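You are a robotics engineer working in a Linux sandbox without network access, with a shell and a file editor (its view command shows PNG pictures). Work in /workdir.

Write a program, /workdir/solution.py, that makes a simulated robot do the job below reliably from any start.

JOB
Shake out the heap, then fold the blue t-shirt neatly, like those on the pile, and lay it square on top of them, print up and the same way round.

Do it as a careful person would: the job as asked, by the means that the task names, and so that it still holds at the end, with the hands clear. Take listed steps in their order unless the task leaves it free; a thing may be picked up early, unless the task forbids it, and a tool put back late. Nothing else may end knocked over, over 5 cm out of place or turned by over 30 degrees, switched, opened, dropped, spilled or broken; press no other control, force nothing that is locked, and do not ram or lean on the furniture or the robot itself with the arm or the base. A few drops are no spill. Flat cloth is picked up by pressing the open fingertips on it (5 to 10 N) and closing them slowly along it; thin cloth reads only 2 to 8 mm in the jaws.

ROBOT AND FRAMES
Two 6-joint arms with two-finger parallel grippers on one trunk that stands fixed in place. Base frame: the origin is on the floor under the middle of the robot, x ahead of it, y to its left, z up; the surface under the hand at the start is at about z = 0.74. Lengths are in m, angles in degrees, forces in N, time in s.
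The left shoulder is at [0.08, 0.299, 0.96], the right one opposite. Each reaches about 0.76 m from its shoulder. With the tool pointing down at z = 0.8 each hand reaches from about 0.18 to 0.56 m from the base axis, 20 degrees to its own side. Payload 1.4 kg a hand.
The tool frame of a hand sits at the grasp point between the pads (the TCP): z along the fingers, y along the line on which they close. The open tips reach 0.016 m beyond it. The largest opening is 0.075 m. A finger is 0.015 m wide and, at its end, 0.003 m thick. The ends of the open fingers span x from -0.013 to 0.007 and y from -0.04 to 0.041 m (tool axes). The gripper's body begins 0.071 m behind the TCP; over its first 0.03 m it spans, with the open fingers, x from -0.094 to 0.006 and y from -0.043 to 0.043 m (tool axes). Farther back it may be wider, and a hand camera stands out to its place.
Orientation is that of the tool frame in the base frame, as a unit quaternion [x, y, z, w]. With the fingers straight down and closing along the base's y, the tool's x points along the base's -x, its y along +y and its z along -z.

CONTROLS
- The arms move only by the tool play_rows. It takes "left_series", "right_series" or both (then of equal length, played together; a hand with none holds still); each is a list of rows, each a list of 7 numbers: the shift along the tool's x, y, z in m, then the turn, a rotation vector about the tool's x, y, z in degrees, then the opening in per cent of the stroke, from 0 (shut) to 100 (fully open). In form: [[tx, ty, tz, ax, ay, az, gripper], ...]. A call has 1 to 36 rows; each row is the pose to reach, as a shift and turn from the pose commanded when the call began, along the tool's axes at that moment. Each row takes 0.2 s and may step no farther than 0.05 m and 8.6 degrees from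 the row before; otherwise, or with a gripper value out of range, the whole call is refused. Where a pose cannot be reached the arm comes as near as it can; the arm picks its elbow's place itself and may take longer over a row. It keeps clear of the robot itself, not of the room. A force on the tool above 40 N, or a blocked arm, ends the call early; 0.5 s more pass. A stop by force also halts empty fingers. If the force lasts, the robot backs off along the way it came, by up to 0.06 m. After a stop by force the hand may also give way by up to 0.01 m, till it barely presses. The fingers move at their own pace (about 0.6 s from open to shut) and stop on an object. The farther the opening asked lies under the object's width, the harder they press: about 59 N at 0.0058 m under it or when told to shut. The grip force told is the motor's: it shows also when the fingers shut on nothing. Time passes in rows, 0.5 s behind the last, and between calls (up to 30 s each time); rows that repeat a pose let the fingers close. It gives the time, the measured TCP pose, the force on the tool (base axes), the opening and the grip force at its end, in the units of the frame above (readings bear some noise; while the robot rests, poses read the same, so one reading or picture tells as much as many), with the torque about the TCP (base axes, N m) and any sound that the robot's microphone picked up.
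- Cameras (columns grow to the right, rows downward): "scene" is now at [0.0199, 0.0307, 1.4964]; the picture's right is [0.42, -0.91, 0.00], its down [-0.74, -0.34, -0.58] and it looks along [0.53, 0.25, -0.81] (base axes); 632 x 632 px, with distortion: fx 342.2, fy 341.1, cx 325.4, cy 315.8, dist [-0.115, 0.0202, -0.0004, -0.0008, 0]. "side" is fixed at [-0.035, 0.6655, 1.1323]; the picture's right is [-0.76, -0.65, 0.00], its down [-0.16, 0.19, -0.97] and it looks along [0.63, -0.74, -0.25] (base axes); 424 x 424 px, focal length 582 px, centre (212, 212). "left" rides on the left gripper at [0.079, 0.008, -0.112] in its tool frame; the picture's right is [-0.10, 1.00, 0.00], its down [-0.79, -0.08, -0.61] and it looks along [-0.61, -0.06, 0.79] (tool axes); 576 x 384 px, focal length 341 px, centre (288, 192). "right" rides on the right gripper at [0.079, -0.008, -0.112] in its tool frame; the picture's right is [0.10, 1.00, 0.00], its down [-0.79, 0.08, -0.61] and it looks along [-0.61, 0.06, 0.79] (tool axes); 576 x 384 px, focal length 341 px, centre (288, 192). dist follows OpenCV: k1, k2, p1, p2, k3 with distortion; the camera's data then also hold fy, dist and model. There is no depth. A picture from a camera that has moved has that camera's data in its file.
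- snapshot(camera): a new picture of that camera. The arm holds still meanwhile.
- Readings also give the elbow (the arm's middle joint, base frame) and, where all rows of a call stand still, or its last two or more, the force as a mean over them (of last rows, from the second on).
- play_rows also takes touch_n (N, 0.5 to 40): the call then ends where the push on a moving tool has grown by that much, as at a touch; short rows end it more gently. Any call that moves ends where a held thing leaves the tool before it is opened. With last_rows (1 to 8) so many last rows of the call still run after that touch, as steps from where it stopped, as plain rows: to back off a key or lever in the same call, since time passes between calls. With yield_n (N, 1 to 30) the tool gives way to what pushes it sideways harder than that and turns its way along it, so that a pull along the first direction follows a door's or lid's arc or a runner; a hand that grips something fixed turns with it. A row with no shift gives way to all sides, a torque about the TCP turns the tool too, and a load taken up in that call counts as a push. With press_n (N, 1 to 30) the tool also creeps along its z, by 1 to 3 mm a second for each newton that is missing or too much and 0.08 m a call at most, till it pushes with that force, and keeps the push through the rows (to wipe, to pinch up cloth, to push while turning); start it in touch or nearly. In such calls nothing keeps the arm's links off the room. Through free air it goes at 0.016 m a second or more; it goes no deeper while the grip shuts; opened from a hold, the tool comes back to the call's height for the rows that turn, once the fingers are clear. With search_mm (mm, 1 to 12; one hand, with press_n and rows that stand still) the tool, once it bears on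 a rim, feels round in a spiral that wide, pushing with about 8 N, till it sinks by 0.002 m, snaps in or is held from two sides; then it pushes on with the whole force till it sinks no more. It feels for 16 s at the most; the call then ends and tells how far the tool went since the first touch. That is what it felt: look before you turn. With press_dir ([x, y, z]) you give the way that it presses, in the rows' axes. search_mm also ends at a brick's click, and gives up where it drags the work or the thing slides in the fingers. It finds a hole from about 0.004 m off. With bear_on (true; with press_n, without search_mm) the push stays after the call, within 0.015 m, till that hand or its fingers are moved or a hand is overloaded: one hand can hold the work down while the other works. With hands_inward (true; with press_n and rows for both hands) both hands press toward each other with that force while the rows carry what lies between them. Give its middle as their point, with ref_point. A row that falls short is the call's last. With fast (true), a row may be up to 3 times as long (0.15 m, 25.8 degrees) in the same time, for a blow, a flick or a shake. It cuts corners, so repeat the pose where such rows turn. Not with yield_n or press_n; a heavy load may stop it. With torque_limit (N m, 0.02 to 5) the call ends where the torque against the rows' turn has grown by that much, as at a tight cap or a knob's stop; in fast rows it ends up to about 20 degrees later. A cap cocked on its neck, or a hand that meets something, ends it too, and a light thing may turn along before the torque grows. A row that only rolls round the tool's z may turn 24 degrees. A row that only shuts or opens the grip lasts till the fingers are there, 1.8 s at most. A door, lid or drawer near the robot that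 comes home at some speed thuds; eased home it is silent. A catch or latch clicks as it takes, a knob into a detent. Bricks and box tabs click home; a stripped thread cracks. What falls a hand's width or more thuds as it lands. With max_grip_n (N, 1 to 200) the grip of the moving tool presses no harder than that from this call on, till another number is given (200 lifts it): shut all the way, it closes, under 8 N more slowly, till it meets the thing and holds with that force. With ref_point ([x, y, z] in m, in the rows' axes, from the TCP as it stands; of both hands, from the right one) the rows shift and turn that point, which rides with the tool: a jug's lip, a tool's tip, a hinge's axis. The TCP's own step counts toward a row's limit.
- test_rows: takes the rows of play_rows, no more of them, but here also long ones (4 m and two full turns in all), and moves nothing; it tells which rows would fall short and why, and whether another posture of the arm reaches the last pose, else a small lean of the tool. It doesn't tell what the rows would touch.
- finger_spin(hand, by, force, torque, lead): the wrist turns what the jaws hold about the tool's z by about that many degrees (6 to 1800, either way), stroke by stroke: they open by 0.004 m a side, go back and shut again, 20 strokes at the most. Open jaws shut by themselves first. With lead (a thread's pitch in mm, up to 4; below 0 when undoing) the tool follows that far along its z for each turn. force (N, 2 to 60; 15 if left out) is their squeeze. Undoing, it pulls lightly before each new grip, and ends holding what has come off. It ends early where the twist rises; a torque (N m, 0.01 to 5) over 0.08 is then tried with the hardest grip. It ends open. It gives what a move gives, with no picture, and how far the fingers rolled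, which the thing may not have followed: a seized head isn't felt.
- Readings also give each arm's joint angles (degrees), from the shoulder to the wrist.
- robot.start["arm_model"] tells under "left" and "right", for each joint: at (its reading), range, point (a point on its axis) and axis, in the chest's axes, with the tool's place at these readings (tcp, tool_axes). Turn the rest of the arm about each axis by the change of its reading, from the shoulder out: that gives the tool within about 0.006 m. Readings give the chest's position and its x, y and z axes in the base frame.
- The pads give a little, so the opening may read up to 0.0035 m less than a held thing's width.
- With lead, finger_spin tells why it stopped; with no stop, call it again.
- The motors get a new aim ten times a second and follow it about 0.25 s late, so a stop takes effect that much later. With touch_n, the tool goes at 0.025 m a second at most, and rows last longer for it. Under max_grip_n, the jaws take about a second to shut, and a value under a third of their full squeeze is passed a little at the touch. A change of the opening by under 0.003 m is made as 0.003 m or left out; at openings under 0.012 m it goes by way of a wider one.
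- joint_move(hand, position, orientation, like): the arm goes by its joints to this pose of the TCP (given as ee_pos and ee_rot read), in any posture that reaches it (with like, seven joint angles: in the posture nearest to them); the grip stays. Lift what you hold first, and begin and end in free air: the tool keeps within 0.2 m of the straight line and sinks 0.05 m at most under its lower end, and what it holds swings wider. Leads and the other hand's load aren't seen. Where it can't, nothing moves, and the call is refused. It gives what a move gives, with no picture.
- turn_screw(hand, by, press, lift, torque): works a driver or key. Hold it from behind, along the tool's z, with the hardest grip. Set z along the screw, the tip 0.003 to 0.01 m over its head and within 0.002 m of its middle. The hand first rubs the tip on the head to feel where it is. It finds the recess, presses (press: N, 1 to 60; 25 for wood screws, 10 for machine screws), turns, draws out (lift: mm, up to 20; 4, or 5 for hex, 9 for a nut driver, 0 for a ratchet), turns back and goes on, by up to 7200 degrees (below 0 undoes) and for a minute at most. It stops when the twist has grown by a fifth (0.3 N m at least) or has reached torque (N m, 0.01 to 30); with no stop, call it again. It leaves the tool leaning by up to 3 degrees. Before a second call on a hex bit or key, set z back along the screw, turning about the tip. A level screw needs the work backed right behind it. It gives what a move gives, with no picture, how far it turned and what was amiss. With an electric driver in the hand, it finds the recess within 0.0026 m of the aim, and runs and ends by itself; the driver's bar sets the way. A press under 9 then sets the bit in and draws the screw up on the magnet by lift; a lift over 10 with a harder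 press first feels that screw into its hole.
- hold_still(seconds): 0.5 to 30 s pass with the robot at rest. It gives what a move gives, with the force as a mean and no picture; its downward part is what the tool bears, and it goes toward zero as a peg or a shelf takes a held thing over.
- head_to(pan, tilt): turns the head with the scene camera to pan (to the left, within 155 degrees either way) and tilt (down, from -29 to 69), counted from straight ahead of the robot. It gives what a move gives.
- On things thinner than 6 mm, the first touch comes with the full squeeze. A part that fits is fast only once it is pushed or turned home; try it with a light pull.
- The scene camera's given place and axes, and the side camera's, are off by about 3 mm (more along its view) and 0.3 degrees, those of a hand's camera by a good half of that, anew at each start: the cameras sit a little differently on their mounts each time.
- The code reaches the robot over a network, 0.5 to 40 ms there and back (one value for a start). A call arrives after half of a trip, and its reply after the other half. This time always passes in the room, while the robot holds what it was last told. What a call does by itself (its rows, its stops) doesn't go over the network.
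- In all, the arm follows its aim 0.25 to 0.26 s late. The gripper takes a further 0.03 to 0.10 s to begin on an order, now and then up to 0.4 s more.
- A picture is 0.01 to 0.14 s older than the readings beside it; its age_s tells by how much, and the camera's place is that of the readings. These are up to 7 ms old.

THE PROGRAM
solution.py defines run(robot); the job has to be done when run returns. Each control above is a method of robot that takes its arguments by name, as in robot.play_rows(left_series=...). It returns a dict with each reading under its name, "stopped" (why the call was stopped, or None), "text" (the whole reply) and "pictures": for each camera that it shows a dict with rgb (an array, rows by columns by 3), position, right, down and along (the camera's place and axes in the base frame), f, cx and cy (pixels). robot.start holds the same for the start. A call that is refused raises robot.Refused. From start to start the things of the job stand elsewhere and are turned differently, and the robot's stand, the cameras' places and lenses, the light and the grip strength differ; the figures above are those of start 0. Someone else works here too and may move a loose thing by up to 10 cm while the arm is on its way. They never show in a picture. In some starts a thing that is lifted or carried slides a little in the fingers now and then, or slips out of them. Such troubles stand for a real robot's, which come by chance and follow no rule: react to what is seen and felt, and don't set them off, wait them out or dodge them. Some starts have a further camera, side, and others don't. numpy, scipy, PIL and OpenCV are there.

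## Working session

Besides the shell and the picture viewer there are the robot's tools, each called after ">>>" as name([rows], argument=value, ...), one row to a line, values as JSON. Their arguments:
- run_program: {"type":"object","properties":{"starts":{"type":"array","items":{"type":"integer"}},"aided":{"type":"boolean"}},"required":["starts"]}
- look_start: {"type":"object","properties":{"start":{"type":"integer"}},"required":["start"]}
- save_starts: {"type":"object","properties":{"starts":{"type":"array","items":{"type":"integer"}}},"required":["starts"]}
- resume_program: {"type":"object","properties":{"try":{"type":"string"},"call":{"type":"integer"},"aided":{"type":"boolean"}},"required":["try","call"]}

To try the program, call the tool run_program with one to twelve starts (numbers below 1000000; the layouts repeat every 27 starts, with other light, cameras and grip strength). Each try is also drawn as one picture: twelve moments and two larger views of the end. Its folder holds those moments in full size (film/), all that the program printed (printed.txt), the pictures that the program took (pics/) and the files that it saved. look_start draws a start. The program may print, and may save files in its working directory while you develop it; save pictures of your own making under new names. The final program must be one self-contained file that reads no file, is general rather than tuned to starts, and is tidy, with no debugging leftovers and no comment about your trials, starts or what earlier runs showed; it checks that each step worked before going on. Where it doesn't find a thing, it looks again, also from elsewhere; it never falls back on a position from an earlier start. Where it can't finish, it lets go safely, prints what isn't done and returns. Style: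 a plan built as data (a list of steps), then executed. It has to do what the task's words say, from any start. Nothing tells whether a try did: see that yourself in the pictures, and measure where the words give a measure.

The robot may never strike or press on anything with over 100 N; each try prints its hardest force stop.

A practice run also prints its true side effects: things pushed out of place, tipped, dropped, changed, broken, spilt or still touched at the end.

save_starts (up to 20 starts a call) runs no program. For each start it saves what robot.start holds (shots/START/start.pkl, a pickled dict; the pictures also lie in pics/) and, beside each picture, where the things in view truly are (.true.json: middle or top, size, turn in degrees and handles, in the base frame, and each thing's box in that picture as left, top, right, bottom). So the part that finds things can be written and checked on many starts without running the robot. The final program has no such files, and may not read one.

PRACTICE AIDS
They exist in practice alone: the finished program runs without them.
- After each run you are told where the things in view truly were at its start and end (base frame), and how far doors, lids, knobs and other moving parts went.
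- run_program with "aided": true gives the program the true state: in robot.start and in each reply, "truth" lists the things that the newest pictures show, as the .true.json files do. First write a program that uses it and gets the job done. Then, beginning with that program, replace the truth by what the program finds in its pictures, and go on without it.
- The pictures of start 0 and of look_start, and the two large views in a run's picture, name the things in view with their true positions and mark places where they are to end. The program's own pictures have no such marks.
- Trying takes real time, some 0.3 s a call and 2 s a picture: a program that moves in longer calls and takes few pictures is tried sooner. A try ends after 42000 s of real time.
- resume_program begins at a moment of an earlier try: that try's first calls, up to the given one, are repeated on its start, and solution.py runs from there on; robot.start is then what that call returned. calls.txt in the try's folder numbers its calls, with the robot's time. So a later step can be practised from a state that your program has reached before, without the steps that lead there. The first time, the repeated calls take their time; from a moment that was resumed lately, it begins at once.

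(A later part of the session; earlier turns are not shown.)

View /workdir/tmp/a.jpg

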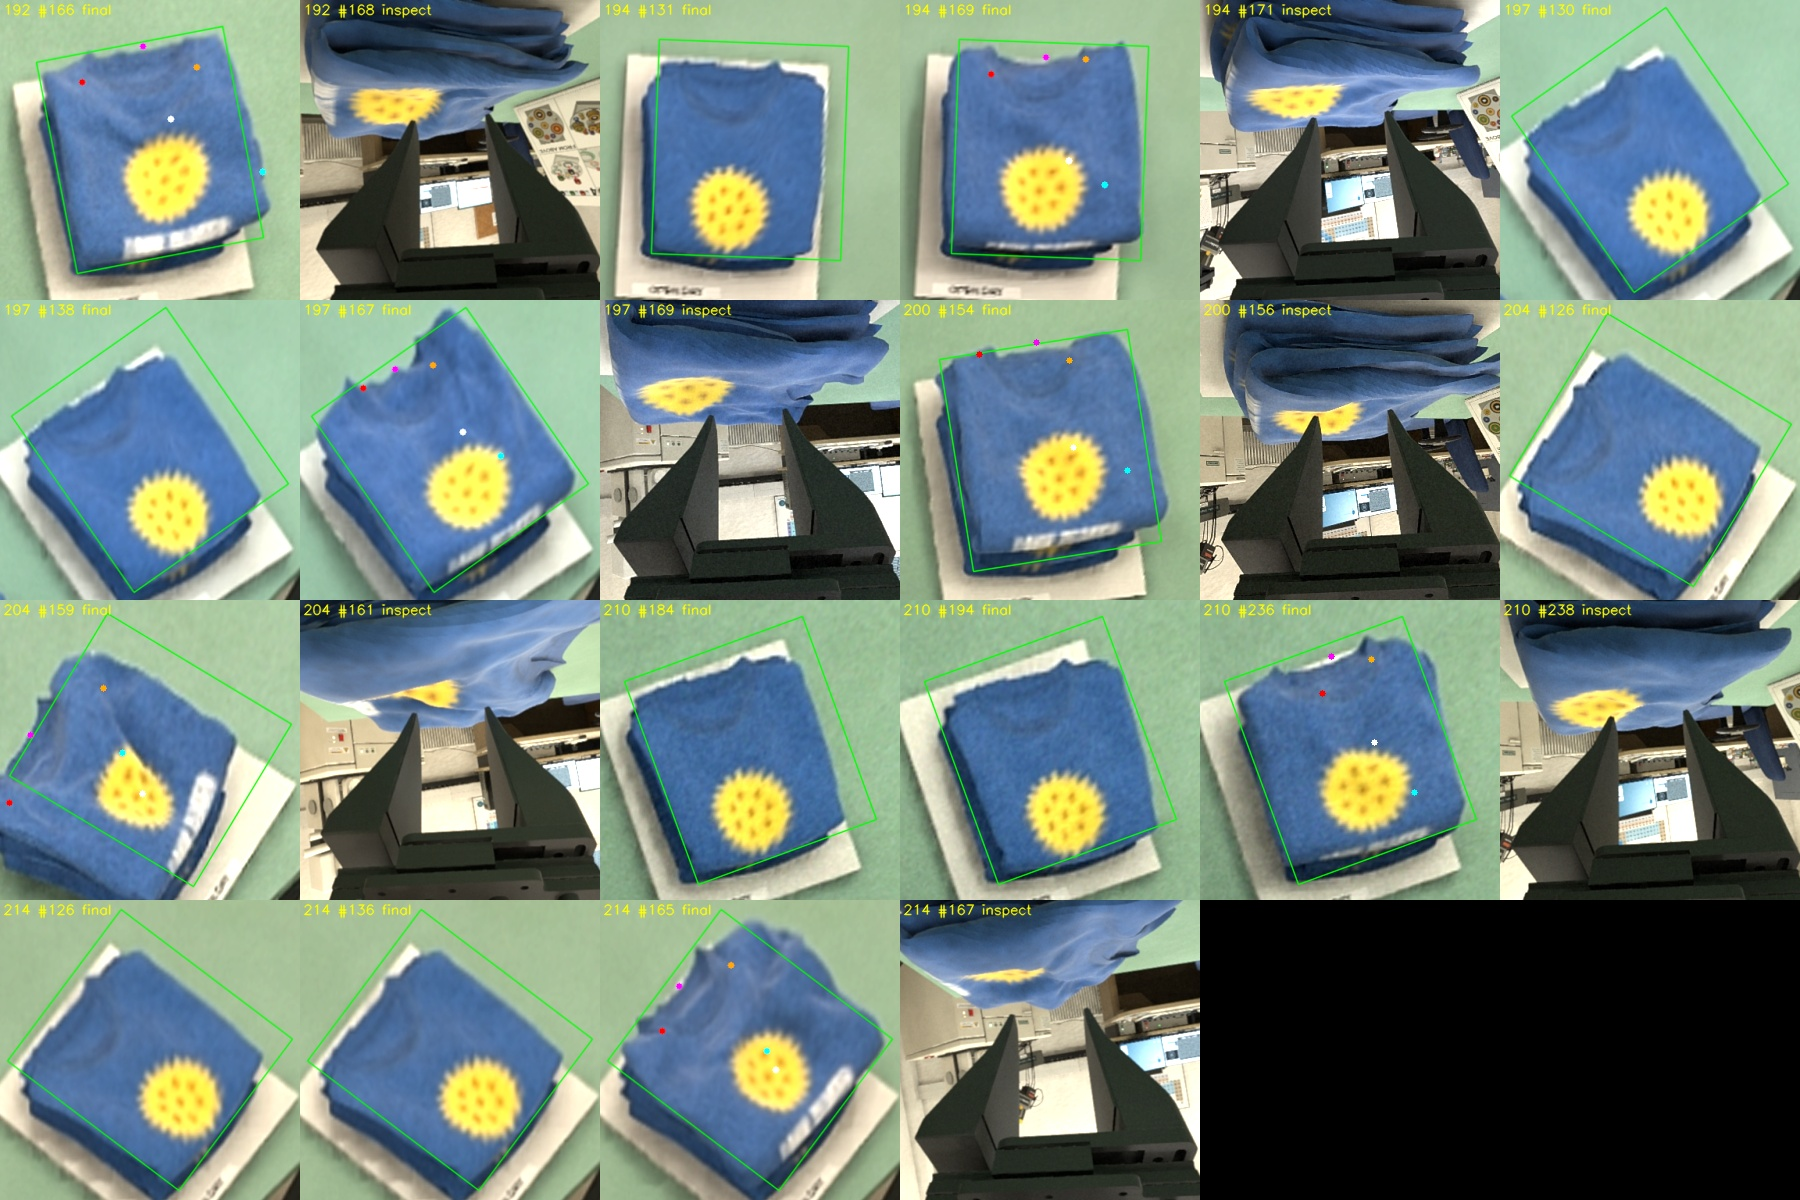

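```bash
cd /workdir && wc -l dev/*.py solution.py && cat dev/p0_head.py dev/p1_arm.py
```

```text
    18 dev/all.py
    29 dev/chain.py
    32 dev/col.py
    25 dev/d_exp1.py
    26 dev/d_exp2.py
    39 dev/d_log.py
     7 dev/d_resume.py
    13 dev/d_tail.py
    16 dev/e1.py
    25 dev/e2.py
    90 dev/e3.py
    40 dev/e4.py
    13 dev/e5.py
     4 dev/ed.py
    29 dev/fin.py
    28 dev/geo.py
     8 dev/grid.py
    10 dev/hands.py
    19 dev/ik.py
    22 dev/judge.py
    22 dev/kin.py
    21 dev/lab.py
    41 dev/lib0.py
    31 dev/mock.py
    94 dev/mock2.py
    14 dev/mont.py
    15 dev/p0_head.py
   250 dev/p1_026_old.py
   243 dev/p1_027_old.py
   241 dev/p1_028_old.py
   251 dev/p1_034_old.py
   251 dev/p1_035_old.py
   251 dev/p1_arm.py
   235 dev/p1_five_old.py
   190 dev/p1_old.py
   332 dev/p2_027_old.py
   341 dev/p2_028_old.py
   341 dev/p2_035_old.py
   264 dev/p2_old.py
   361 dev/p2_see.py
   419 dev/p3_017_old.py
   414 dev/p3_018_old.py
   432 dev/p3_020_old.py
   506 dev/p3_022_old.py
   566 dev/p3_026_old.py
   574 dev/p3_027_old.py
   700 dev/p3_028_old.py
   723 dev/p3_034_old.py
   728 dev/p3_035_old.py
   425 dev/p3_flap_old.py
   747 dev/p3_job.py
   382 dev/p3_shoulder_old.py
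   406 dev/p3_side_old.py
    24 dev/pinches.py
    11 dev/scoops.py
    19 dev/seen.py
     2 dev/seen_now.py
     9 dev/seq.py
    19 dev/sights.py
     9 dev/steps.py
    23 dev/tops.py
    12 dev/touch.py
    43 dev/vis0.py
    14 dev/x_swing.py
  1435 solution.py
 12924 total
import itertools
import math

import cv2
import numpy as np
from scipy import ndimage
from scipy.optimize import least_squares
from scipy.spatial.distance import cdist
from scipy.spatial.transform import Rotation

TABLE, PILE_TOP, THICKNESS = 0.74, 0.793, 0.024
FOLDED, BOARD = np.array([0.244, 0.215]), np.array([0.30, 0.25])
HANDS = ("left", "right")


class Trouble(Exception):
    """A step did not work out."""


def heading(vector):
    return math.degrees(math.atan2(vector[1], vector[0]))


def unit(angle):
    return np.array([math.cos(math.radians(angle)), math.sin(math.radians(angle))])


def wrap(angle):
    return (angle + 180) % 360 - 180


def distance(a, b):
    return float(np.linalg.norm(np.asarray(a) - b))


def to_base(origin, angle, points):
    """Points given along and to the left of a heading, in the base frame."""
    return origin + np.asarray(points) @ np.array([unit(angle), unit(angle + 90)])


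def to_local(origin, angle, points):
    return (np.asarray(points) - origin) @ np.array([unit(angle), unit(angle + 90)]).T


# ---------------------------------------------------------------- arm geometry
# A pose is (x, y, z, yaw, tilt, bank): the fingertips are at x, y, z and pinch a ridge that runs along the heading yaw.
# The fingers lean from straight down by tilt toward that heading, and by bank about the ridge to its left.

SHOULDER = {"left": np.array([0.06, 0.3, 0.96]), "right": np.array([0.06, -0.3, 0.96])}
UPPER_ARM, FOREARM, FOREARM_BEND = 0.264, math.hypot(0.245, 0.06), math.atan2(0.06, 0.245)
JOINT_LOW, JOINT_HIGH = np.array([-140, -60, 6, -82, 10, -110]), np.array([140, 110, 164, 82, 170, 110])
PLATE_LOW, PLATE_HIGH = np.array([-0.3, -0.42, 0.765]), np.array([0.157, 0.42, 0.842])
HAND_POINTS = np.array([[0, 0, -0.016], [-0.02, 0, -0.061], [-0.042, 0, -0.106], [-0.044, 0, -0.146], [0.079, 0, -0.128]])
RADII_AT_PLATE = np.array([0.04] * 4 + [0.069] * 2 + [0.033, 0.059, 0.059, 0.068, 0.058])
RADII_AT_PILE = np.array([0.04] * 6 + [-1, 0.018, 0.043, 0.044, 0.034])
RADII_AT_ARM = np.array([0.075, 0.051, 0.051, 0.051, 0.03, 0.064, 0.025, 0.028, 0.039, 0.044, 0.008])
PINCH_REACH, FINGERTIP, ARM_GAP, NO_PILE = 0.675, 0.016, 0.035, (np.array([9.0, 0.0]), 0)


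def tool_axes(poses):
    return Rotation.from_euler("ZXY", poses[..., [3, 5, 4]] * [1, 1, -1] + [0, 0, 180], degrees=True).as_matrix()


def tool_frame(pose):
    """Place and axes of the tool frame at a pose."""
    axes = tool_axes(pose)
    return pose[:3] - FINGERTIP * axes[:, 2], axes


def pose_of(tip, turn):
    yaw, bank, pitch = turn.as_euler("ZXY", degrees=True)
    return np.array([*tip, yaw, wrap(180 - pitch), bank])


def blend(a, b, share):
    """The pose that lies this share of the shortest way from one pose to another."""
    first, last = (Rotation.from_matrix(tool_axes(pose)) for pose in (a, b))
    return pose_of((a + share * (b - a))[:3], Rotation.from_rotvec(share * (last * first.inv()).as_rotvec()) * first)


def turn_between(a, b):
    """The most that the tool turns while its angles change evenly from one pose to another."""
    yaw, tilt, bank = (b - a)[3:6]
    return math.sqrt(yaw**2 + tilt**2 + bank**2 + max(0, *(-2 * yaw * tilt * math.sin(math.radians(pose[5])) for pose in (a, b))))


def solve_arm(hand, poses):
    """Joint angles, spare reach, and points along the forearm and hand."""
    axes = tool_axes(poses)
    x, y, z = np.moveaxis(axes, -1, 0)
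    wrist = poses[:, :3] - 0.1823 * z - 0.044 * x - SHOULDER[hand]
    swing = np.arctan2(wrist[:, 1], wrist[:, 0])
    out, up = np.stack([np.cos(swing), np.sin(swing), 0 * swing], axis=-1), np.array([0.0, 0.0, 1.0])
    aside = np.arcsin(np.clip(z[:, 1] * out[:, 0] - z[:, 0] * out[:, 1], -1, 1))
    pitch = np.arctan2(-z[:, 2], (z * out).sum(axis=1))
    r, h = (wrist * out).sum(axis=1) - 0.02 - 0.074 * np.cos(pitch), wrist[:, 2] + 0.074 * np.sin(pitch)
    d = np.clip(np.hypot(r, h), 0.02, UPPER_ARM + FOREARM - 1e-6)
    upper = np.arctan2(h, r) + np.arccos((UPPER_ARM**2 + d * d - FOREARM**2) / (2 * UPPER_ARM * d))
    fore = upper - np.arccos((d * d - UPPER_ARM**2 - FOREARM**2) / (2 * UPPER_ARM * FOREARM)) - FOREARM_BEND
    level = -out * np.sin(pitch)[:, None] - up * np.cos(pitch)[:, None]
    roll = np.arctan2(-(y * level).sum(axis=1), (x * level).sum(axis=1))
    joints = np.degrees(np.stack([swing, np.pi / 2 - upper, upper - fore, pitch + fore, np.pi / 2 + aside, roll], axis=-1))
    elbow = out * (0.02 + UPPER_ARM * np.cos(upper))[:, None] + up * UPPER_ARM * np.sin(upper)[:, None]
    forearm_end = out * (r + 0.02)[:, None] + up * h[:, None]
    arm = np.stack([elbow + t * (forearm_end - elbow) for t in (0, 0.25, 0.5, 0.75, 1)] + [wrist], axis=1)
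    points = np.concatenate([SHOULDER[hand] + arm, poses[:, None, :3] + np.einsum("kj,nij->nki", HAND_POINTS, axes)], axis=1)
    return joints, UPPER_ARM + FOREARM - np.hypot(r, h), points


def arm_gaps(left_poses, right_poses):
    """The gap between the arms for each left pose (rows) with each right pose (columns)."""
    left, right = solve_arm("left", left_poses)[2], solve_arm("right", right_poses)[2]
    gaps = cdist(left.reshape(-1, 3), right.reshape(-1, 3)).reshape(*left.shape[:2], *right.shape[:2])
    return (gaps - RADII_AT_ARM[:, None, None] - RADII_AT_ARM).min(axis=(1, 3))


TURNS = np.array(sorted(((0, 0, 0, yaw, tilt, 0) for yaw in range(-120, 121, 6) for tilt in range(-120, 121, 3)), key=np.linalg.norm), float)
BANKED_TURNS = np.array(sorted(itertools.product([0], [0], [0, 0.015, 0.03], *[range(-60, 61, 6)] * 3), key=lambda turn: math.hypot(1200 * turn[2], *turn[3:])))


def facing(hand, point, z, tilt=8.0, yaw=None):
    """A pose over a point with the hand facing away from its shoulder, or turned from there toward yaw."""
    away = heading(np.asarray(point[:2]) - SHOULDER[hand][:2])
    return np.array([point[0], point[1], z, away + (0 if yaw is None else np.clip(yaw - away, -95, 95)), tilt, 0])


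# ---------------------------------------------------------------- moving

class Arms:
    """Plays paths of poses and keeps track of what each hand was last told."""

    def __init__(self, robot):
        self.robot, self.reading = robot, robot.start
        self.pose, self.frame, self.unsure, self.pile = {}, {}, set(), NO_PILE
        self.opening = {hand: 100.0 if self.width(hand) > 0.01 else 0.0 for hand in HANDS}
        for hand in HANDS:
            self.adopt_reading(hand)

    def position(self, hand):
        return self.reading[hand + "_ee_pos"] + Rotation.from_quat(self.reading[hand + "_ee_rot"]).apply([0, 0, FINGERTIP])

    def width(self, hand):
        return self.reading[hand + "_gripper_width"]

    def holds(self, hand):
        return self.opening[hand] < 10 and self.width(hand) > 0.0007

    def adopt_reading(self, hand):
        turn = Rotation.from_quat(self.reading[hand + "_ee_rot"])
        self.pose[hand] = pose_of(self.position(hand), turn)
        self.frame[hand] = (np.array(self.reading[hand + "_ee_pos"]), turn.as_matrix())
        self.unsure.add(hand)

    def anchor(self, hand):
        """Tells a hand its pose outright, so that later shifts start from a known place."""
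        place, axes = self.frame[hand]
        self.reading = self.robot.joint_move(hand=hand, position=place.tolist(), orientation=Rotation.from_matrix(axes).as_quat().tolist())
        self.unsure.discard(hand)

    def allowed(self, hand, poses):
        """Which poses are in reach and keep the hand off table, pile, base plate and its own shoulder."""
        joints, spare, points = solve_arm(hand, poses)
        to_plate = np.linalg.norm(points - np.clip(points, PLATE_LOW, PLATE_HIGH), axis=-1) - RADII_AT_PLATE
        beside_pile = np.linalg.norm((np.abs(to_local(*self.pile, points[..., :2])) - FOLDED / 2).clip(0), axis=-1)
        heights = points[..., 2] + (np.where(beside_pile[:, 6:7] < 0.015, PILE_TOP + 0.012, TABLE) - poses[:, 2:3]).clip(0)
        to_pile = np.hypot(beside_pile, (heights - PILE_TOP - 0.018).clip(0)) - RADII_AT_PILE
        return ((spare > 0.006) & (np.abs(poses[:, 4] - 55) < 71) & (np.abs(poses[:, 5]) < 85) & np.all((joints > JOINT_LOW) & (joints < JOINT_HIGH), axis=1)
                & (to_plate.min(axis=1) > 0.008) & (to_pile.min(axis=1) > 0) & (heights[:, -1] > TABLE + 0.038)
                & (np.linalg.norm(points[:, 4:] - SHOULDER[hand], axis=-1).min(axis=1) > 0.12))

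    def near_poses(self, hand, pose, count):
        """Some allowed poses at this place, the least turned first; if there are none, at the nearest place with some."""
        pose, turns = np.array(pose, float), BANKED_TURNS if pose[5] else TURNS
        for _ in range(40):
            options = np.empty((0, 6))
            for some in np.split(turns, [200, 1000]):
                options = np.vstack([options, (pose + some)[self.allowed(hand, pose + some)]])
                if len(options) >= count:
                    break
            if len(options):
                return options[:count]
            away = pose[:2] - SHOULDER[hand][:2]
            pose[:2] += 0.006 * (-away / np.linalg.norm(away) if np.linalg.norm(away) > 0.5 and pose[0] > 0.24 else unit(0))
        raise Trouble(f"the {hand} hand cannot reach its place")

    def resolved(self, wishes):
        """Allowed poses near the wished ones that keep the arms apart, and the gap between the arms."""
        poses = {hand: np.array(wishes.get(hand, self.pose[hand]), float)[None] for hand in HANDS}
        if all(self.allowed(hand, poses[hand])[0] for hand in wishes) and arm_gaps(*poses.values()) > ARM_GAP:
            return {hand: poses[hand][0] for hand in wishes}, ARM_GAP
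        for count, stride in ((6, 1), (60, 1), (300, 5)):
            left, right = (self.near_poses(hand, poses[hand][0], count)[::stride] if hand in wishes else poses[hand] for hand in HANDS)
            gaps = arm_gaps(left, right)
            if gaps.max() > ARM_GAP:
                break
        turned = [np.linalg.norm((some - poses[hand])[:, 3:], axis=1) for hand, some in zip(HANDS, (left, right))]
        cost = np.hypot(turned[0][:, None], turned[1]) + 3000 * np.maximum(ARM_GAP - gaps, 0)
        i, j = np.unravel_index(np.argmin(cost), cost.shape)
        return {hand: pose for hand, pose in zip(HANDS, (left[i], right[j])) if hand in wishes}, gaps[i, j]

    def rows_through(self, paths, step, turn):
        """Pose and opening of each hand, row by row, along waypoints (pose, opening); None keeps what was."""
        def needed(a, b):
            return max(1, *(math.ceil(max(distance(a[hand][:3], b[hand][:3]) / step, turn_between(a[hand], b[hand]) / turn) - 0.03)
                            for hand in a))

        def settled(row):
            poses = self.resolved({hand: state[:6] for hand, state in row.items()})[0]
            return {hand: np.append(poses[hand], row[hand][6]) for hand in row}

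        def between(a, b, count):
            return [{hand: a[hand] + (b[hand] - a[hand]) * k / count for hand in a} for k in range(1, count + 1)]

        rows = [{hand: np.append(self.pose[hand], self.opening[hand]) for hand in paths}]
        for waypoint in zip(*paths.values()):
            goal = {hand: np.append(rows[-1][hand][:6] if pose is None else pose, rows[-1][hand][6] if opening is None else opening)
                    for hand, (pose, opening) in zip(paths, waypoint)}
            if all(pose is None for pose, _ in waypoint):
                rows.append(goal)
                continue
            goal = settled(goal)
            for row in [settled(row) for row in between(rows[-1], goal, needed(rows[-1], goal))[:-1]] + [goal]:
                rows += between(rows[-1], row, needed(rows[-1], row))
        return rows[1:]

    def play(self, paths, speed=0.225):
        """Moves the named hands together through their waypoints."""
        fast, shortfalls = speed > 0.24, 0
        limits = speed * 0.2, min(24.0, 34 * speed) if fast else 8.0
        rows = self.rows_through(paths, *limits)
        while rows:
            played = self.play_rows(rows[:36], fast)
            rows = rows[played:]
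            if self.reading["stopped"]:
                raise Trouble(self.reading["stopped"])
            if "out of reach" in self.reading["text"]:
                shortfalls += 1
                if shortfalls > 4:
                    raise Trouble("an arm keeps falling short of its path")
                rows = self.rows_through({hand: [(row[hand][:6], row[hand][6]) for row in rows] for hand in paths}, *limits)

    def play_rows(self, rows, fast):
        """Plays rows in one call and returns how many of them were played."""
        series = {}
        for hand in rows[0]:
            origin, axes = self.frame[hand]
            series[hand + "_series"] = [
                [*((tool_frame(row[hand])[0] - origin) @ axes).tolist(),
                 *Rotation.from_matrix(axes.T @ tool_axes(row[hand])).as_rotvec(degrees=True).tolist(),
                 float(np.clip(row[hand][6], 0, 100))] for row in rows]
        self.reading = self.robot.play_rows(**series, fast=fast)
        cut_short = self.reading["stopped"] or "out of reach" in self.reading["text"]
        last = len(rows) - 1
        if cut_short:
            last = int(np.argmin([sum(distance(row[hand][:3], self.position(hand)) for hand in row) for row in rows]))
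        for hand, state in rows[last].items():
            self.pose[hand], self.opening[hand], self.frame[hand] = state[:6].copy(), state[6], tool_frame(state)
        log_move(self, rows[0], rows)  # DEV
        if cut_short:
            for hand in rows[0]:
                self.adopt_reading(hand)
        return last + 1

    def shifted(self, hand, by=(0, 0), up=0.0, back=0.0):
        """The hand's pose, moved along the table, raised and drawn back along the fingers."""
        return self.pose[hand] + [*([*by, up] - back * tool_axes(self.pose[hand])[:, 2]), 0, 0, 0]
```

```bash
cd /workdir && sed -n 1,400p dev/p3_job.py
```

```text
# ---------------------------------------------------------------- the job

PARK = {"left": np.array([0.17, 0.55, 0.965, 60, 5, 0]), "right": np.array([0.17, -0.55, 0.965, -60, 5, 0])}
STRIP_WIDTH, PACKET_HEADING, SHOULDER_REACH = 0.21, -15, 0.615
# Rows of the swing that lays the shirt out: place along the shirt, height, and share of the hands' turn.
FLING = [(0.34, 0.54, 0), (0.22, 0.53, 0), (0.1, 0.53, 0), (0.1, 0.515, 0), (0.1, 0.43, 0.03), (0.165, 0.33, 0.16), (0.24, 0.26, 0.3),
         (0.3, 0.2, 0.44), (0.35, 0.145, 0.58), (0.39, 0.095, 0.72), (0.42, 0.055, 0.85), (0.44, 0.028, 0.95), (0.452, 0.012, 1)]
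# Waypoints for turning the shirt over by a held line: way still to go, height, and bank of the hands.
TURN_OVER = [(0.44, 0.43, 15), (0.36, 0.35, 15), (0.15, 0.165, 15), (0.06, 0.08, 15), (0.0, 0.012, 15)]
TURN_FOLDED = [(0.4, 0.385, 15), (0.3, 0.29, 15), (0.15, 0.165, 15), (0.06, 0.08, 15), (0.0, 0.012, 15)]
SIDE = {"left": 1, "right": -1}
SCOOP_BANK, SCOOP_SKEW, TWO_LAYERS, ALL_LAYERS = 62, 40, 0.0024, 0.0051
DRAWS, TAUT = np.arange(0.04, 0.125, 0.01), np.array([0.007, 0])


def at_height(pose, z):
    return np.array([*pose[:2], z, *pose[3:]])


def arm_swing(hand, point):
    return Rotation.from_euler("z", heading(point[:2] - SHOULDER[hand][:2]), degrees=True)


def along_crease(points, angle, height, bank):
    """Poses of hands that face each other and hold a ridge that runs along a heading."""
    return {hand: np.array([*points[hand], TABLE + np.broadcast_to(height, 2)[k], angle + 180 * k, 5, bank * (1 - 2 * k)]) for k, hand in enumerate(HANDS)}


def lying(hand, point, z, angle, bank=SCOOP_BANK):
    """A pose with the fingers pointing along a heading, one above the other."""
    return np.array([*point, z, angle + 90 * SIDE[hand], 0, -bank * SIDE[hand]])


def within_reach(hand, point, reach):
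    away = point - SHOULDER[hand][:2]
    return point - max(0, np.linalg.norm(away) - reach) * unit(heading(away))


def roomiest(table, side, angles, on_table, in_reach, nearest=0.24):
    """The placing that best keeps some points on the free table top and others within a hand's reach."""
    x, y, angle = (a.ravel() for a in np.meshgrid(np.arange(0.22, 0.6, 0.008), np.arange(-0.24, 0.56, 0.008), angles))
    cos, sin = np.cos(np.radians(angle)), np.sin(np.radians(angle))

    def placed(point):
        return np.stack([x + point[0] * cos - side * point[1] * sin, y + point[0] * sin + side * point[1] * cos], axis=-1)

    margins = [table.free.depth(placed(point)) for point in on_table]
    for hand, point, reach in in_reach:
        margins += [reach - np.linalg.norm(placed(point) - SHOULDER[hand][:2], axis=1), placed(point)[:, 0] - nearest]
    best = int(np.argmin(np.exp(-np.array(margins).clip(-0.3) / 0.012).sum(axis=0)))
    log("  station", x[best], y[best], angle[best], np.array(margins)[:, best])  # DEV
    return Placing((x[best], y[best]), angle[best], side)


class Job:
    def __init__(self, robot):
        self.robot, self.arms = robot, Arms(robot)
        self.table = self.spreading = self.flat = self.face_down = self.strip = None
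        self.view = self.shirt = self.hem_toward = self.bare_pile = self.sun_due = None
        self.shaken, self.layings, self.draws, self.scoops = False, 0, 0, 0
        self.let_go_at, self.errors_seen = [], {hand: [np.zeros(6)] for hand in HANDS}

    # ------------------------------------------------------------ looking

    def picture(self, tag="", camera="scene"):
        reply = self.robot.snapshot(camera=camera)
        log_look(reply, tag)  # DEV
        return reply["pictures"][camera]

    def park(self):
        arms = self.arms
        hands = [hand for hand in HANDS if distance(arms.pose[hand][:3], PARK[hand][:3]) > 0.02]
        if hands:
            arms.play({hand: [(arms.shifted(hand, up=max(0, 0.88 - arms.pose[hand][2])), None), (PARK[hand], 50)]
                       for hand in hands}, speed=0.55)
        for hand in sorted(arms.unsure):
            arms.anchor(hand)

    def lay_out(self, table):
        """Chooses where to spread the shirt and where to fold it."""
        self.table, self.arms.pile = table, table.pile
        self.spreading = roomiest(
            table, -1, np.arange(70, 135, 3.0),
            [(0, -0.02), (0.54, -0.02), (-0.02, 0.2), (0.57, 0.2), (0.06, 0.39), (0.47, 0.39), (0.6, 0.14)],
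            [("right", (0, 0), PINCH_REACH), ("left", (0.54, 0), PINCH_REACH), ("left", (0.14, 0.33), PINCH_REACH),
             ("left", (0.42, 0.33), PINCH_REACH), ("right", (0.1, 0.27), PINCH_REACH), ("right", (0, 0.4), 0.78)])
        self.flat = roomiest(
            table, 1, np.arange(-110, -55, 2.0),
            [(0.04, -0.152), (0.14, -0.18), (LENGTH + 0.015, -HALF_WIDTH), (LENGTH + 0.015, 0), (LENGTH, HALF_WIDTH), CUFF_TOP, CUFF_LOW],
            [("left", (0.44, 0.14), 0.685), ("right", (0.04, -0.12), 0.72), ("right", (0.46, -0.12), 0.5), ("right", (0.48, 0.19), 0.73)])
        self.strip = roomiest(
            table, 1, np.arange(-100, -40, 2.0),
            [(0, -0.11), (LENGTH - 0.01, 0.17), (LENGTH - 0.01, 0.08), (LENGTH - 0.01, 0), (LENGTH - 0.01, -0.1), (0.13, -0.16)],
            [("right", (0.035, -0.08), 0.66), ("right", (0.45, 0.16), 0.69), ("left", (0.36, 0.075), 0.61), ("left", (0.14, -0.195), 0.6)])
        cuffs = [self.strip.at((0.13, out - 0.272)) for out in DRAWS]
        cramped = sum(cuff[0] < 0.23 or table.top_depth(cuff) < 0.015 for cuff in cuffs[:-1])
        hem_room = table.free.depth(self.strip.at((LENGTH + 0.015, DRAWS[cramped] + CREASE)))
        self.face_down = self.strip.moved(np.clip(hem_room, -0.035, 0), DRAWS[cramped])
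        log("  pile", table.pile)  # DEV

    def look(self):
        """Takes the hands out of the way and looks for the shirt, and whether the pile is where it was."""
        self.park()
        self.view, self.shirt = self.picture(), None
        pile = self.table.find_pile(self.view) if self.sun_due is None else None
        if pile and distance(pile[0], self.table.pile[0]) > 0.015:
            self.lay_out(Table(self.view))
        elif pile:
            self.table.pile = pile
        shirt = self.table.shirt(self.view, TABLE)
        if shirt and shirt.area > 0.068:
            self.shirt = self.table.shirt(self.view, TABLE + 0.0007 / shirt.area)
        elif shirt and (self.sun_due is None or shirt.area > 0.03):
            self.shirt = self.table.shirt(self.view, TABLE + THICKNESS, THICKNESS) or shirt

    # ------------------------------------------------------------ holding cloth

    def spot(self, hand, target):
        """The place nearest to a target where a hand can pinch the shirt."""
        shirt = self.shirt
        inside = np.clip(shirt.depth(target) - CELL, 0.006, 0.016) if shirt.depth(target) > 0.008 else 0.016
        points = shirt.points[(shirt.field[shirt.mask] > inside) & (self.table.top_depth(shirt.points) > 0.016)]
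        out_of_reach = (np.linalg.norm(points - SHOULDER[hand][:2], axis=1) > PINCH_REACH + 0.01) | (points[:, 0] < 0.21)
        return points[np.argmin(np.linalg.norm(points - target, axis=1) + out_of_reach)]

    def grips(self, points, leans=None, errors=None, level=TABLE, turn=0):
        """Poses in which the hands can pinch at these points, or None."""
        wishes = {}
        for hand, point in points.items():
            away = point - SHOULDER[hand][:2]
            far, press = max(0.0, np.linalg.norm(away) - 0.42), np.interp(np.linalg.norm(away), (0.16, 0.3, 0.42, 0.72), (0.005, 0.012, 0.012, 0.03))
            wishes[hand] = facing(hand, point - (0.004 + 0.2 * far**2) * unit(heading(away)), level - press)
            if leans:
                wishes[hand][3:5] = leans[hand]
            x, y, z = errors[hand] if errors else self.expected_error(hand, point)[:3]
            wishes[hand][:4] -= [x, y, max(0.6 * z, -0.005), math.copysign(turn, wishes[hand][3] - heading(away) + SIDE[hand])]
        poses, gap = self.arms.resolved(wishes)
        log("  grips", points, poses, round(gap, 3))  # DEV
        in_reach = all(distance(poses[hand][:2], wishes[hand][:2]) < 0.02 for hand in poses)
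        return poses if in_reach and gap > 0.015 and min(map(self.table.top_depth, points.values())) > 0.012 else None

    def sight(self, poses, z=0.79):
        """Holds the hands over these poses; returns how far their cameras show them to be from their readings."""
        if poses is None:
            raise Trouble("the cloth is out of reach")
        self.arms.play({hand: [(at_height(poses[hand], z + up), 50) for up in (0.06, 0.02, 0)] + [(None, None)] for hand in poses}, speed=0.5)
        return {hand: self.sighted_error(hand, self.shirt.marks) for hand in poses}

    def expected_error(self, hand, point):
        """Shift and turn by which a hand's reading is likely to be off over a point, from the errors seen so far."""
        return arm_swing(hand, point).apply(np.median(self.errors_seen[hand], axis=0).reshape(2, 3)).ravel()

    def sighted_error(self, hand, marks):
        tip = self.arms.position(hand)
        error = reading_error(self.picture("sight", hand), tip, marks, self.expected_error(hand, tip))
        self.errors_seen[hand].append(arm_swing(hand, tip).inv().apply(error.reshape(2, 3)).ravel())
        return error[:3]

    def pinch(self, points, leans=None, errors=None, level=TABLE, two_layers=()):
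        """Presses the open fingertips on the cloth and closes them along it; a hand that catches too little tries farther in."""
        arms, middle = self.arms, self.shirt.points.mean(axis=0)
        for attempt in range(3):
            poses = self.grips(points, leans, errors, level, turn=attempt * (12 if leans else 35))
            if poses is None:
                raise Trouble("the cloth is out of reach")
            if any(arms.pose[hand][2] > level + 0.06 for hand in poses):
                arms.play({hand: [(at_height(pose, level + up), 50) for up in (0.11, 0.07)] for hand, pose in poses.items()}, speed=0.5)
            elif attempt:
                arms.play({hand: [(at_height(arms.pose[hand], level + 0.04), 50)] for hand in poses})
            arms.play({hand: [(at_height(pose, max(level + up, pose[2] - 0.005 * attempt)), 50 + 15 * attempt) for up in (0.05, 0.03, 0.01, -0.003, -0.1)]
                       + [(None, None), (None, 0)] for hand, pose in poses.items()})
            points = {hand: point + 0.014 * unit(heading(middle - point)) for hand, point in points.items()
                      if not arms.holds(hand) or hand in two_layers and arms.width(hand) < TWO_LAYERS}
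            if not points:
                return
            log("  MISS", list(points))  # DEV
            for hand in points: self.picture("missed", hand)  # DEV
        raise Trouble("the fingers catch no cloth")

    def pinch_exactly(self, points, leans=None, two_layers=()):
        errors = self.sight(self.grips(points, leans))
        self.pinch(points, leans, errors, two_layers=two_layers)
        for hand in points: self.picture("pinched", hand)  # DEV
        return errors

    def scoop(self, edges, inward, skew, bite):
        """Slides each hand's lower finger inward under a point of an edge, pointing askew to its way, and grips all layers.

        Returns the height at which each hand feels the table.
        """
        def play(rows, speed=0.225):
            arms.play({hand: [(lying(hand, edges[hand] + way * unit(inward[hand]) - errors[hand][:2], level[hand] + height, inward[hand] + skew * SIDE[hand]), opening)
                              for way, height, opening in rows] for hand in edges}, speed)

        arms, errors = self.arms, {hand: self.expected_error(hand, edges[hand])[:3] for hand in edges}
        level = {hand: TABLE - errors[hand][2] for hand in edges}
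        play([(-0.016, 0.12, 60)], speed=0.5)
        play([(-0.016, height, 60) for height in (0.065, 0.045, 0.028, 0.018)])
        self.touch_down(list(edges))
        level = {hand: arms.position(hand)[2] - 0.023 for hand in edges}
        play([(share * (bite - 0.005), 0.008, 60) for share in (0, 0.33, 0.67, 1, 1)]
             + [(bite, height, opening) for height, opening in ((0.003, 55), (-0.002, 35), (-0.005, 15), (-0.005, 0), (-0.005, 0))])
        return level

    def touch_down(self, hands):
        """Lowers each hand step by step till it sinks no more."""
        arms = self.arms
        for _ in range(5):
            heights = {hand: arms.position(hand)[2] for hand in hands}
            arms.play({hand: [(arms.shifted(hand, up=-0.007), None)] for hand in hands})
            hands = [hand for hand in hands if arms.position(hand)[2] < heights[hand] - 0.003]
            if not hands:
                return

    def slip_out(self, hand, angle, up=0.012):
        """Opens the fingers that scooped an edge, raises them a little and draws them out along a heading."""
        rows = (0, up / 2, 0), (0, up, 30), (0, up, 30), (0.005, up, 30), (0.025, up, 30), (0.06, up, 30), (0.08, up + 0.04, 30)
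        self.arms.play({hand: [(self.arms.shifted(hand, out * unit(angle), height), opening) for out, height, opening in rows]})

    def check_hold(self, hands):
        for hand in hands:
            if not self.arms.holds(hand):
                raise Trouble(f"the {hand} hand has lost the cloth")

    def release(self, hands, press=0.0):
        """Opens the fingers, smoothing the pinched cloth out if they press on it, and draws them off it."""
        arms = self.arms
        self.let_go_at = [arms.position(hand)[:2] for hand in hands]
        arms.play({hand: [(arms.shifted(hand, up=-press), None), (None, 50), (arms.shifted(hand, back=0.025), None),
                          (arms.shifted(hand, up=0.025, back=0.045), None)] for hand in hands})

    def brush_off(self, angle, way):
        """Opens the fingers at the end of a fold and goes on along a heading, so that the edge falls that way."""
        arms = self.arms
        arms.play({hand: [(None, 40)] + [(arms.shifted(hand, ahead * unit(angle), up), None) for ahead, up in way] for hand in HANDS})

    def comb(self, frame, length, error):
        """Passes the open left hand just above the folded cloth, along a frame up to its origin, so that a raised edge falls flat."""
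        def over(along, height):
            return np.array([*frame.at((along, 0)), TABLE + height, frame.angle, 30, 0]) - [*error, 0, 0, 0]

        arms = self.arms
        arms.play({"right": [(arms.shifted("right", up=0.07), None), (PARK["right"], 50)]}, speed=0.55)
        arms.play({"left": [(over(along, height), 90) for along, height in ((-length / 2, 0.09), (-length, 0.08), (-length, 0.034))]})
        height = 0.027 + arms.pose["left"][2] - arms.position("left")[2]
        arms.play({"left": [(over(along, height + up), None) for along, up in ((0.01 - length, 0), (0, 0), (0.004, 0.06))]}, speed=0.15)

    def shake(self, hands):
        arms = self.arms
        arms.play({hand: [(arms.shifted(hand, up=-0.09), None), (arms.pose[hand], None)] * 2 + [(None, None)] for hand in hands}, speed=0.65)
        self.check_hold(hands)

    def carry(self, stages, speed):
        self.arms.play({hand: [(stage[hand], None) for stage in stages] for hand in stages[0]}, speed=speed)

    def catch_up(self, down=0.0):
        """Moves the hands on by what they trail their commands along the table, then lowers them."""
        arms = self.arms
        lag = {hand: (arms.pose[hand][:2] - arms.position(hand)[:2]).clip(-0.02, 0.02) for hand in HANDS}
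        self.carry([{hand: arms.pose[hand] + [*lag[hand], -drop, 0, 0, 0] for hand in HANDS} for drop in sorted({0, down})], speed=0.1)

    def lay_line(self):
        """Lifts the shirt with the left hand, shakes it and lays it down at full length, the held point to the right."""
        def over(along, z, tilt):
            return {"left": facing("left", self.spreading.at((along, 0.14)), z, tilt)}

        lift = max(0.0, 0.87 - self.arms.pose["left"][2])
        self.carry([{"left": self.arms.shifted("left", up=lift)}, over(0.46, 1.36, 80)], speed=0.5)
        self.shake(["left"])
        self.carry([over(0.58, 1.33, 80), over(0.01, 0.765, 10)], speed=0.33)
        self.release(["left"])
        self.hem_toward, self.layings = None, 0

    def lay_across(self, ends):
        """Lifts the shirt by two ends, pulls it taut, shakes it and draws it over the table toward the robot."""
        def across(out=0.22, z=1.2, tilt=70):
            start = max(0.0, (0.5 - span) / 2)
            return {hand: facing(hand, self.spreading.at((along, out)), z, tilt) for hand, along in zip(HANDS, (start + span, start))}

        arms = self.arms
        self.pinch(ends)
        span = min(0.5, distance(*map(arms.position, HANDS)) - 0.01)
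        self.carry([{hand: arms.shifted(hand, up=0.1) for hand in HANDS}, across()], speed=0.4)
        for _ in range(4):
            self.check_hold(HANDS)
            slack = slack_between(self.picture("held"), *map(arms.position, HANDS))
            log("  span %.3f slack %.3f" % (span, slack))  # DEV
            if slack < 0.002 or span >= 0.56:
                break
            span = min(0.56, span + float(np.clip(slack, 0.01, 0.12)))
            self.carry([across()], speed=0.225)
            if slack < 0.02:
                break
        self.shake(HANDS)
        hang = TABLE + (0.35 if span > 0.45 else 0.43)
        self.carry([across(0.44, hang + 0.06, 80), across(0.43, hang - 0.02, 75), across(0.0, TABLE + 0.145, 35), across(0.0, 0.752, 8)], speed=0.3)
        self.release(HANDS)
        self.hem_toward = self.spreading.angle - 90

    def lay_by_hem(self, corners):
        """Lifts the shirt by its hem, shakes it, swings it out and draws it flat over the folding place."""
        def place(down, height, tilt=8, towards=self.flat.angle, yaws=None):
            return {hand: facing(hand, to_base(self.flat.at((down, 0)), towards, (0, side * span / 2)), TABLE + height, tilt,
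                                 yaws and yaws[hand]) for hand, side in zip(HANDS, (1, -1))}

        def swung(down, height, share):
            return {hand: np.append(pose[:3], (first[hand] + share * (last[hand] - first[hand]))[3:])
                    for hand, pose in place(down, height).items()}

        arms = self.arms
        self.layings += 1
        self.pinch_exactly(corners)
        across = arms.position("left") - arms.position("right")
        span, towards = np.linalg.norm(across), wrap(heading(across) - 90)
        untwisted = {hand: arms.pose[hand][3] + self.flat.angle - towards for hand in HANDS}
        first, last = arms.resolved(place(*FLING[2][:2], 80))[0], arms.resolved(place(*FLING[-1][:2], yaws=untwisted))[0]
        turning = np.linspace(towards, self.flat.angle, 2 + int(abs(towards - self.flat.angle) / 30))[:-1]
        self.carry([{hand: arms.shifted(hand, up=0.1) for hand in HANDS}] + [place(0.3, 0.54, 70, angle) for angle in turning]
                   + [swung(*FLING[0])], speed=0.4)
        self.shake(HANDS)
        self.carry([swung(*row) for row in FLING[1:]], speed=0.7)
        self.check_hold(HANDS)
        self.release(HANDS, press=0.018)
        self.hem_toward = self.flat.angle

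    def turn_over(self, shoulder, hem, line, path, two_layers=()):
        """Lifts the flat shirt along a line from its near shoulder to its hem and lays it down with that line on the far side."""
        def place(frame, out, height, bank):
            return along_crease({"left": frame.at((0.03, out)), "right": frame.at((0.03 + span, out))}, frame.angle, height, bank)

        arms, angle = self.arms, heading(hem - shoulder)
        self.pinch_exactly({"left": self.spot("left", shoulder), "right": self.spot("right", hem)}, {"left": (angle, 5), "right": (angle + 180, 5)}, two_layers)
        shoulder, hem = (arms.position(hand)[:2] for hand in HANDS)
        span, angle = distance(shoulder, hem) + 0.02, heading(hem - shoulder)
        stages = [place(line, -way, height, bank) for way, height, bank in path]
        self.carry([place(Placing(shoulder - 0.034 * unit(angle), angle), 0.01, 0.1, 10), stages[0]], speed=0.3)
        self.check_hold(HANDS)
        self.picture("draping")  # DEV
        self.carry(stages[1:], speed=0.2)
        self.check_hold(HANDS)
        self.release(HANDS, press=0.008)
        self.hem_toward = self.flat.angle

    # ------------------------------------------------------------ choosing where to hold

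    def reachable(self, tips):
        points = {hand: self.spot(hand, tip) for hand, tip in tips.items()}
        return points if all(distance(tips[hand], points[hand]) < 0.025 for hand in tips) and self.grips(points) else None

    def hem_grips(self, tolerance):
        """Points in the corners of the hem, or None."""
        shirt = self.shirt
        if self.hem_toward is None or shirt.area < 0.08:
            return None
        misfit, body = BODY.fit(shirt, self.hem_toward)
        log("  body misfit %.4f area %.3f" % (misfit, shirt.area), body.at((LENGTH, 0)), body.angle)  # DEV
        tips = {hand: shirt.tip_near(body.at((LENGTH, SIDE[hand] * HALF_WIDTH))) for hand in HANDS}
        return self.reachable(tips) if misfit < tolerance else None

    def cuff_grips(self):
        """Points at the ends of the two sleeves, when one shows at the far end and the other was just let go; or None."""
        cuff = self.hem_toward == self.spreading.angle - 90 and self.shirt.far_cuff(self.hem_toward)
        if not cuff:
            return None
        ends = (self.let_go_at[0], cuff[0]) if cuff[1] > 0 else (cuff[0], self.let_go_at[1])
        points = self.reachable({hand: self.shirt.tip_near(end + 0.2 * (end - np.mean(ends, axis=0))) for hand, end in zip(HANDS, ends)})
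        return points if points and distance(*points.values()) > 0.3 else None

    def loose_end(self):
        """Where to take the shirt next: the end that hung lowest, if that is in reach."""
        turns = (-90, 0, 90) if self.hem_toward == self.spreading.angle - 90 else (0, -90, 90) if self.hem_toward is None else (60, -60)
        points = next(filter(None, (self.reachable({"left": self.shirt.tip_toward(self.spreading.angle + turn)}) for turn in turns)), None)
        return points["left"] if points else self.spot("left", self.spreading.at((0.35, 0.15)))

    def shoulders(self, strip):
        """Points in the upper corners of the strip."""
        return {hand: self.shirt.inside_top(strip, strip.own(point)[1], 0.016) for hand, point in self.shirt.inside_edges(strip, 0.04, 0.022).items()}

    def follow(self, template, guess):
        """Where a part of the shirt's outline has got to, seen past the arms that hold it."""
        shirt = self.table.shirt(self.picture("drawn"), TABLE + 0.007, behind_arms=True)
        if shirt is None:
            raise Trouble("the shirt is not in sight")
        return template.follow(shirt, guess)[1]

    # ------------------------------------------------------------ checks: each returns what the next step needs, or nothing

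    def sees_things(self):
        return self.table and (self.shirt or self.sun_due is not None)

    def lies_beside_pile(self):
        return self.shirt and self.sun_due is None and self.grips({"left": self.spot("left", SHOULDER["left"][:2])})

    def is_shaken(self):
        return self.shaken and self.lies_beside_pile()

    def shows_hem(self):
        if self.layings >= 5 or self.layings and self.shirt.area < 0.132:
```

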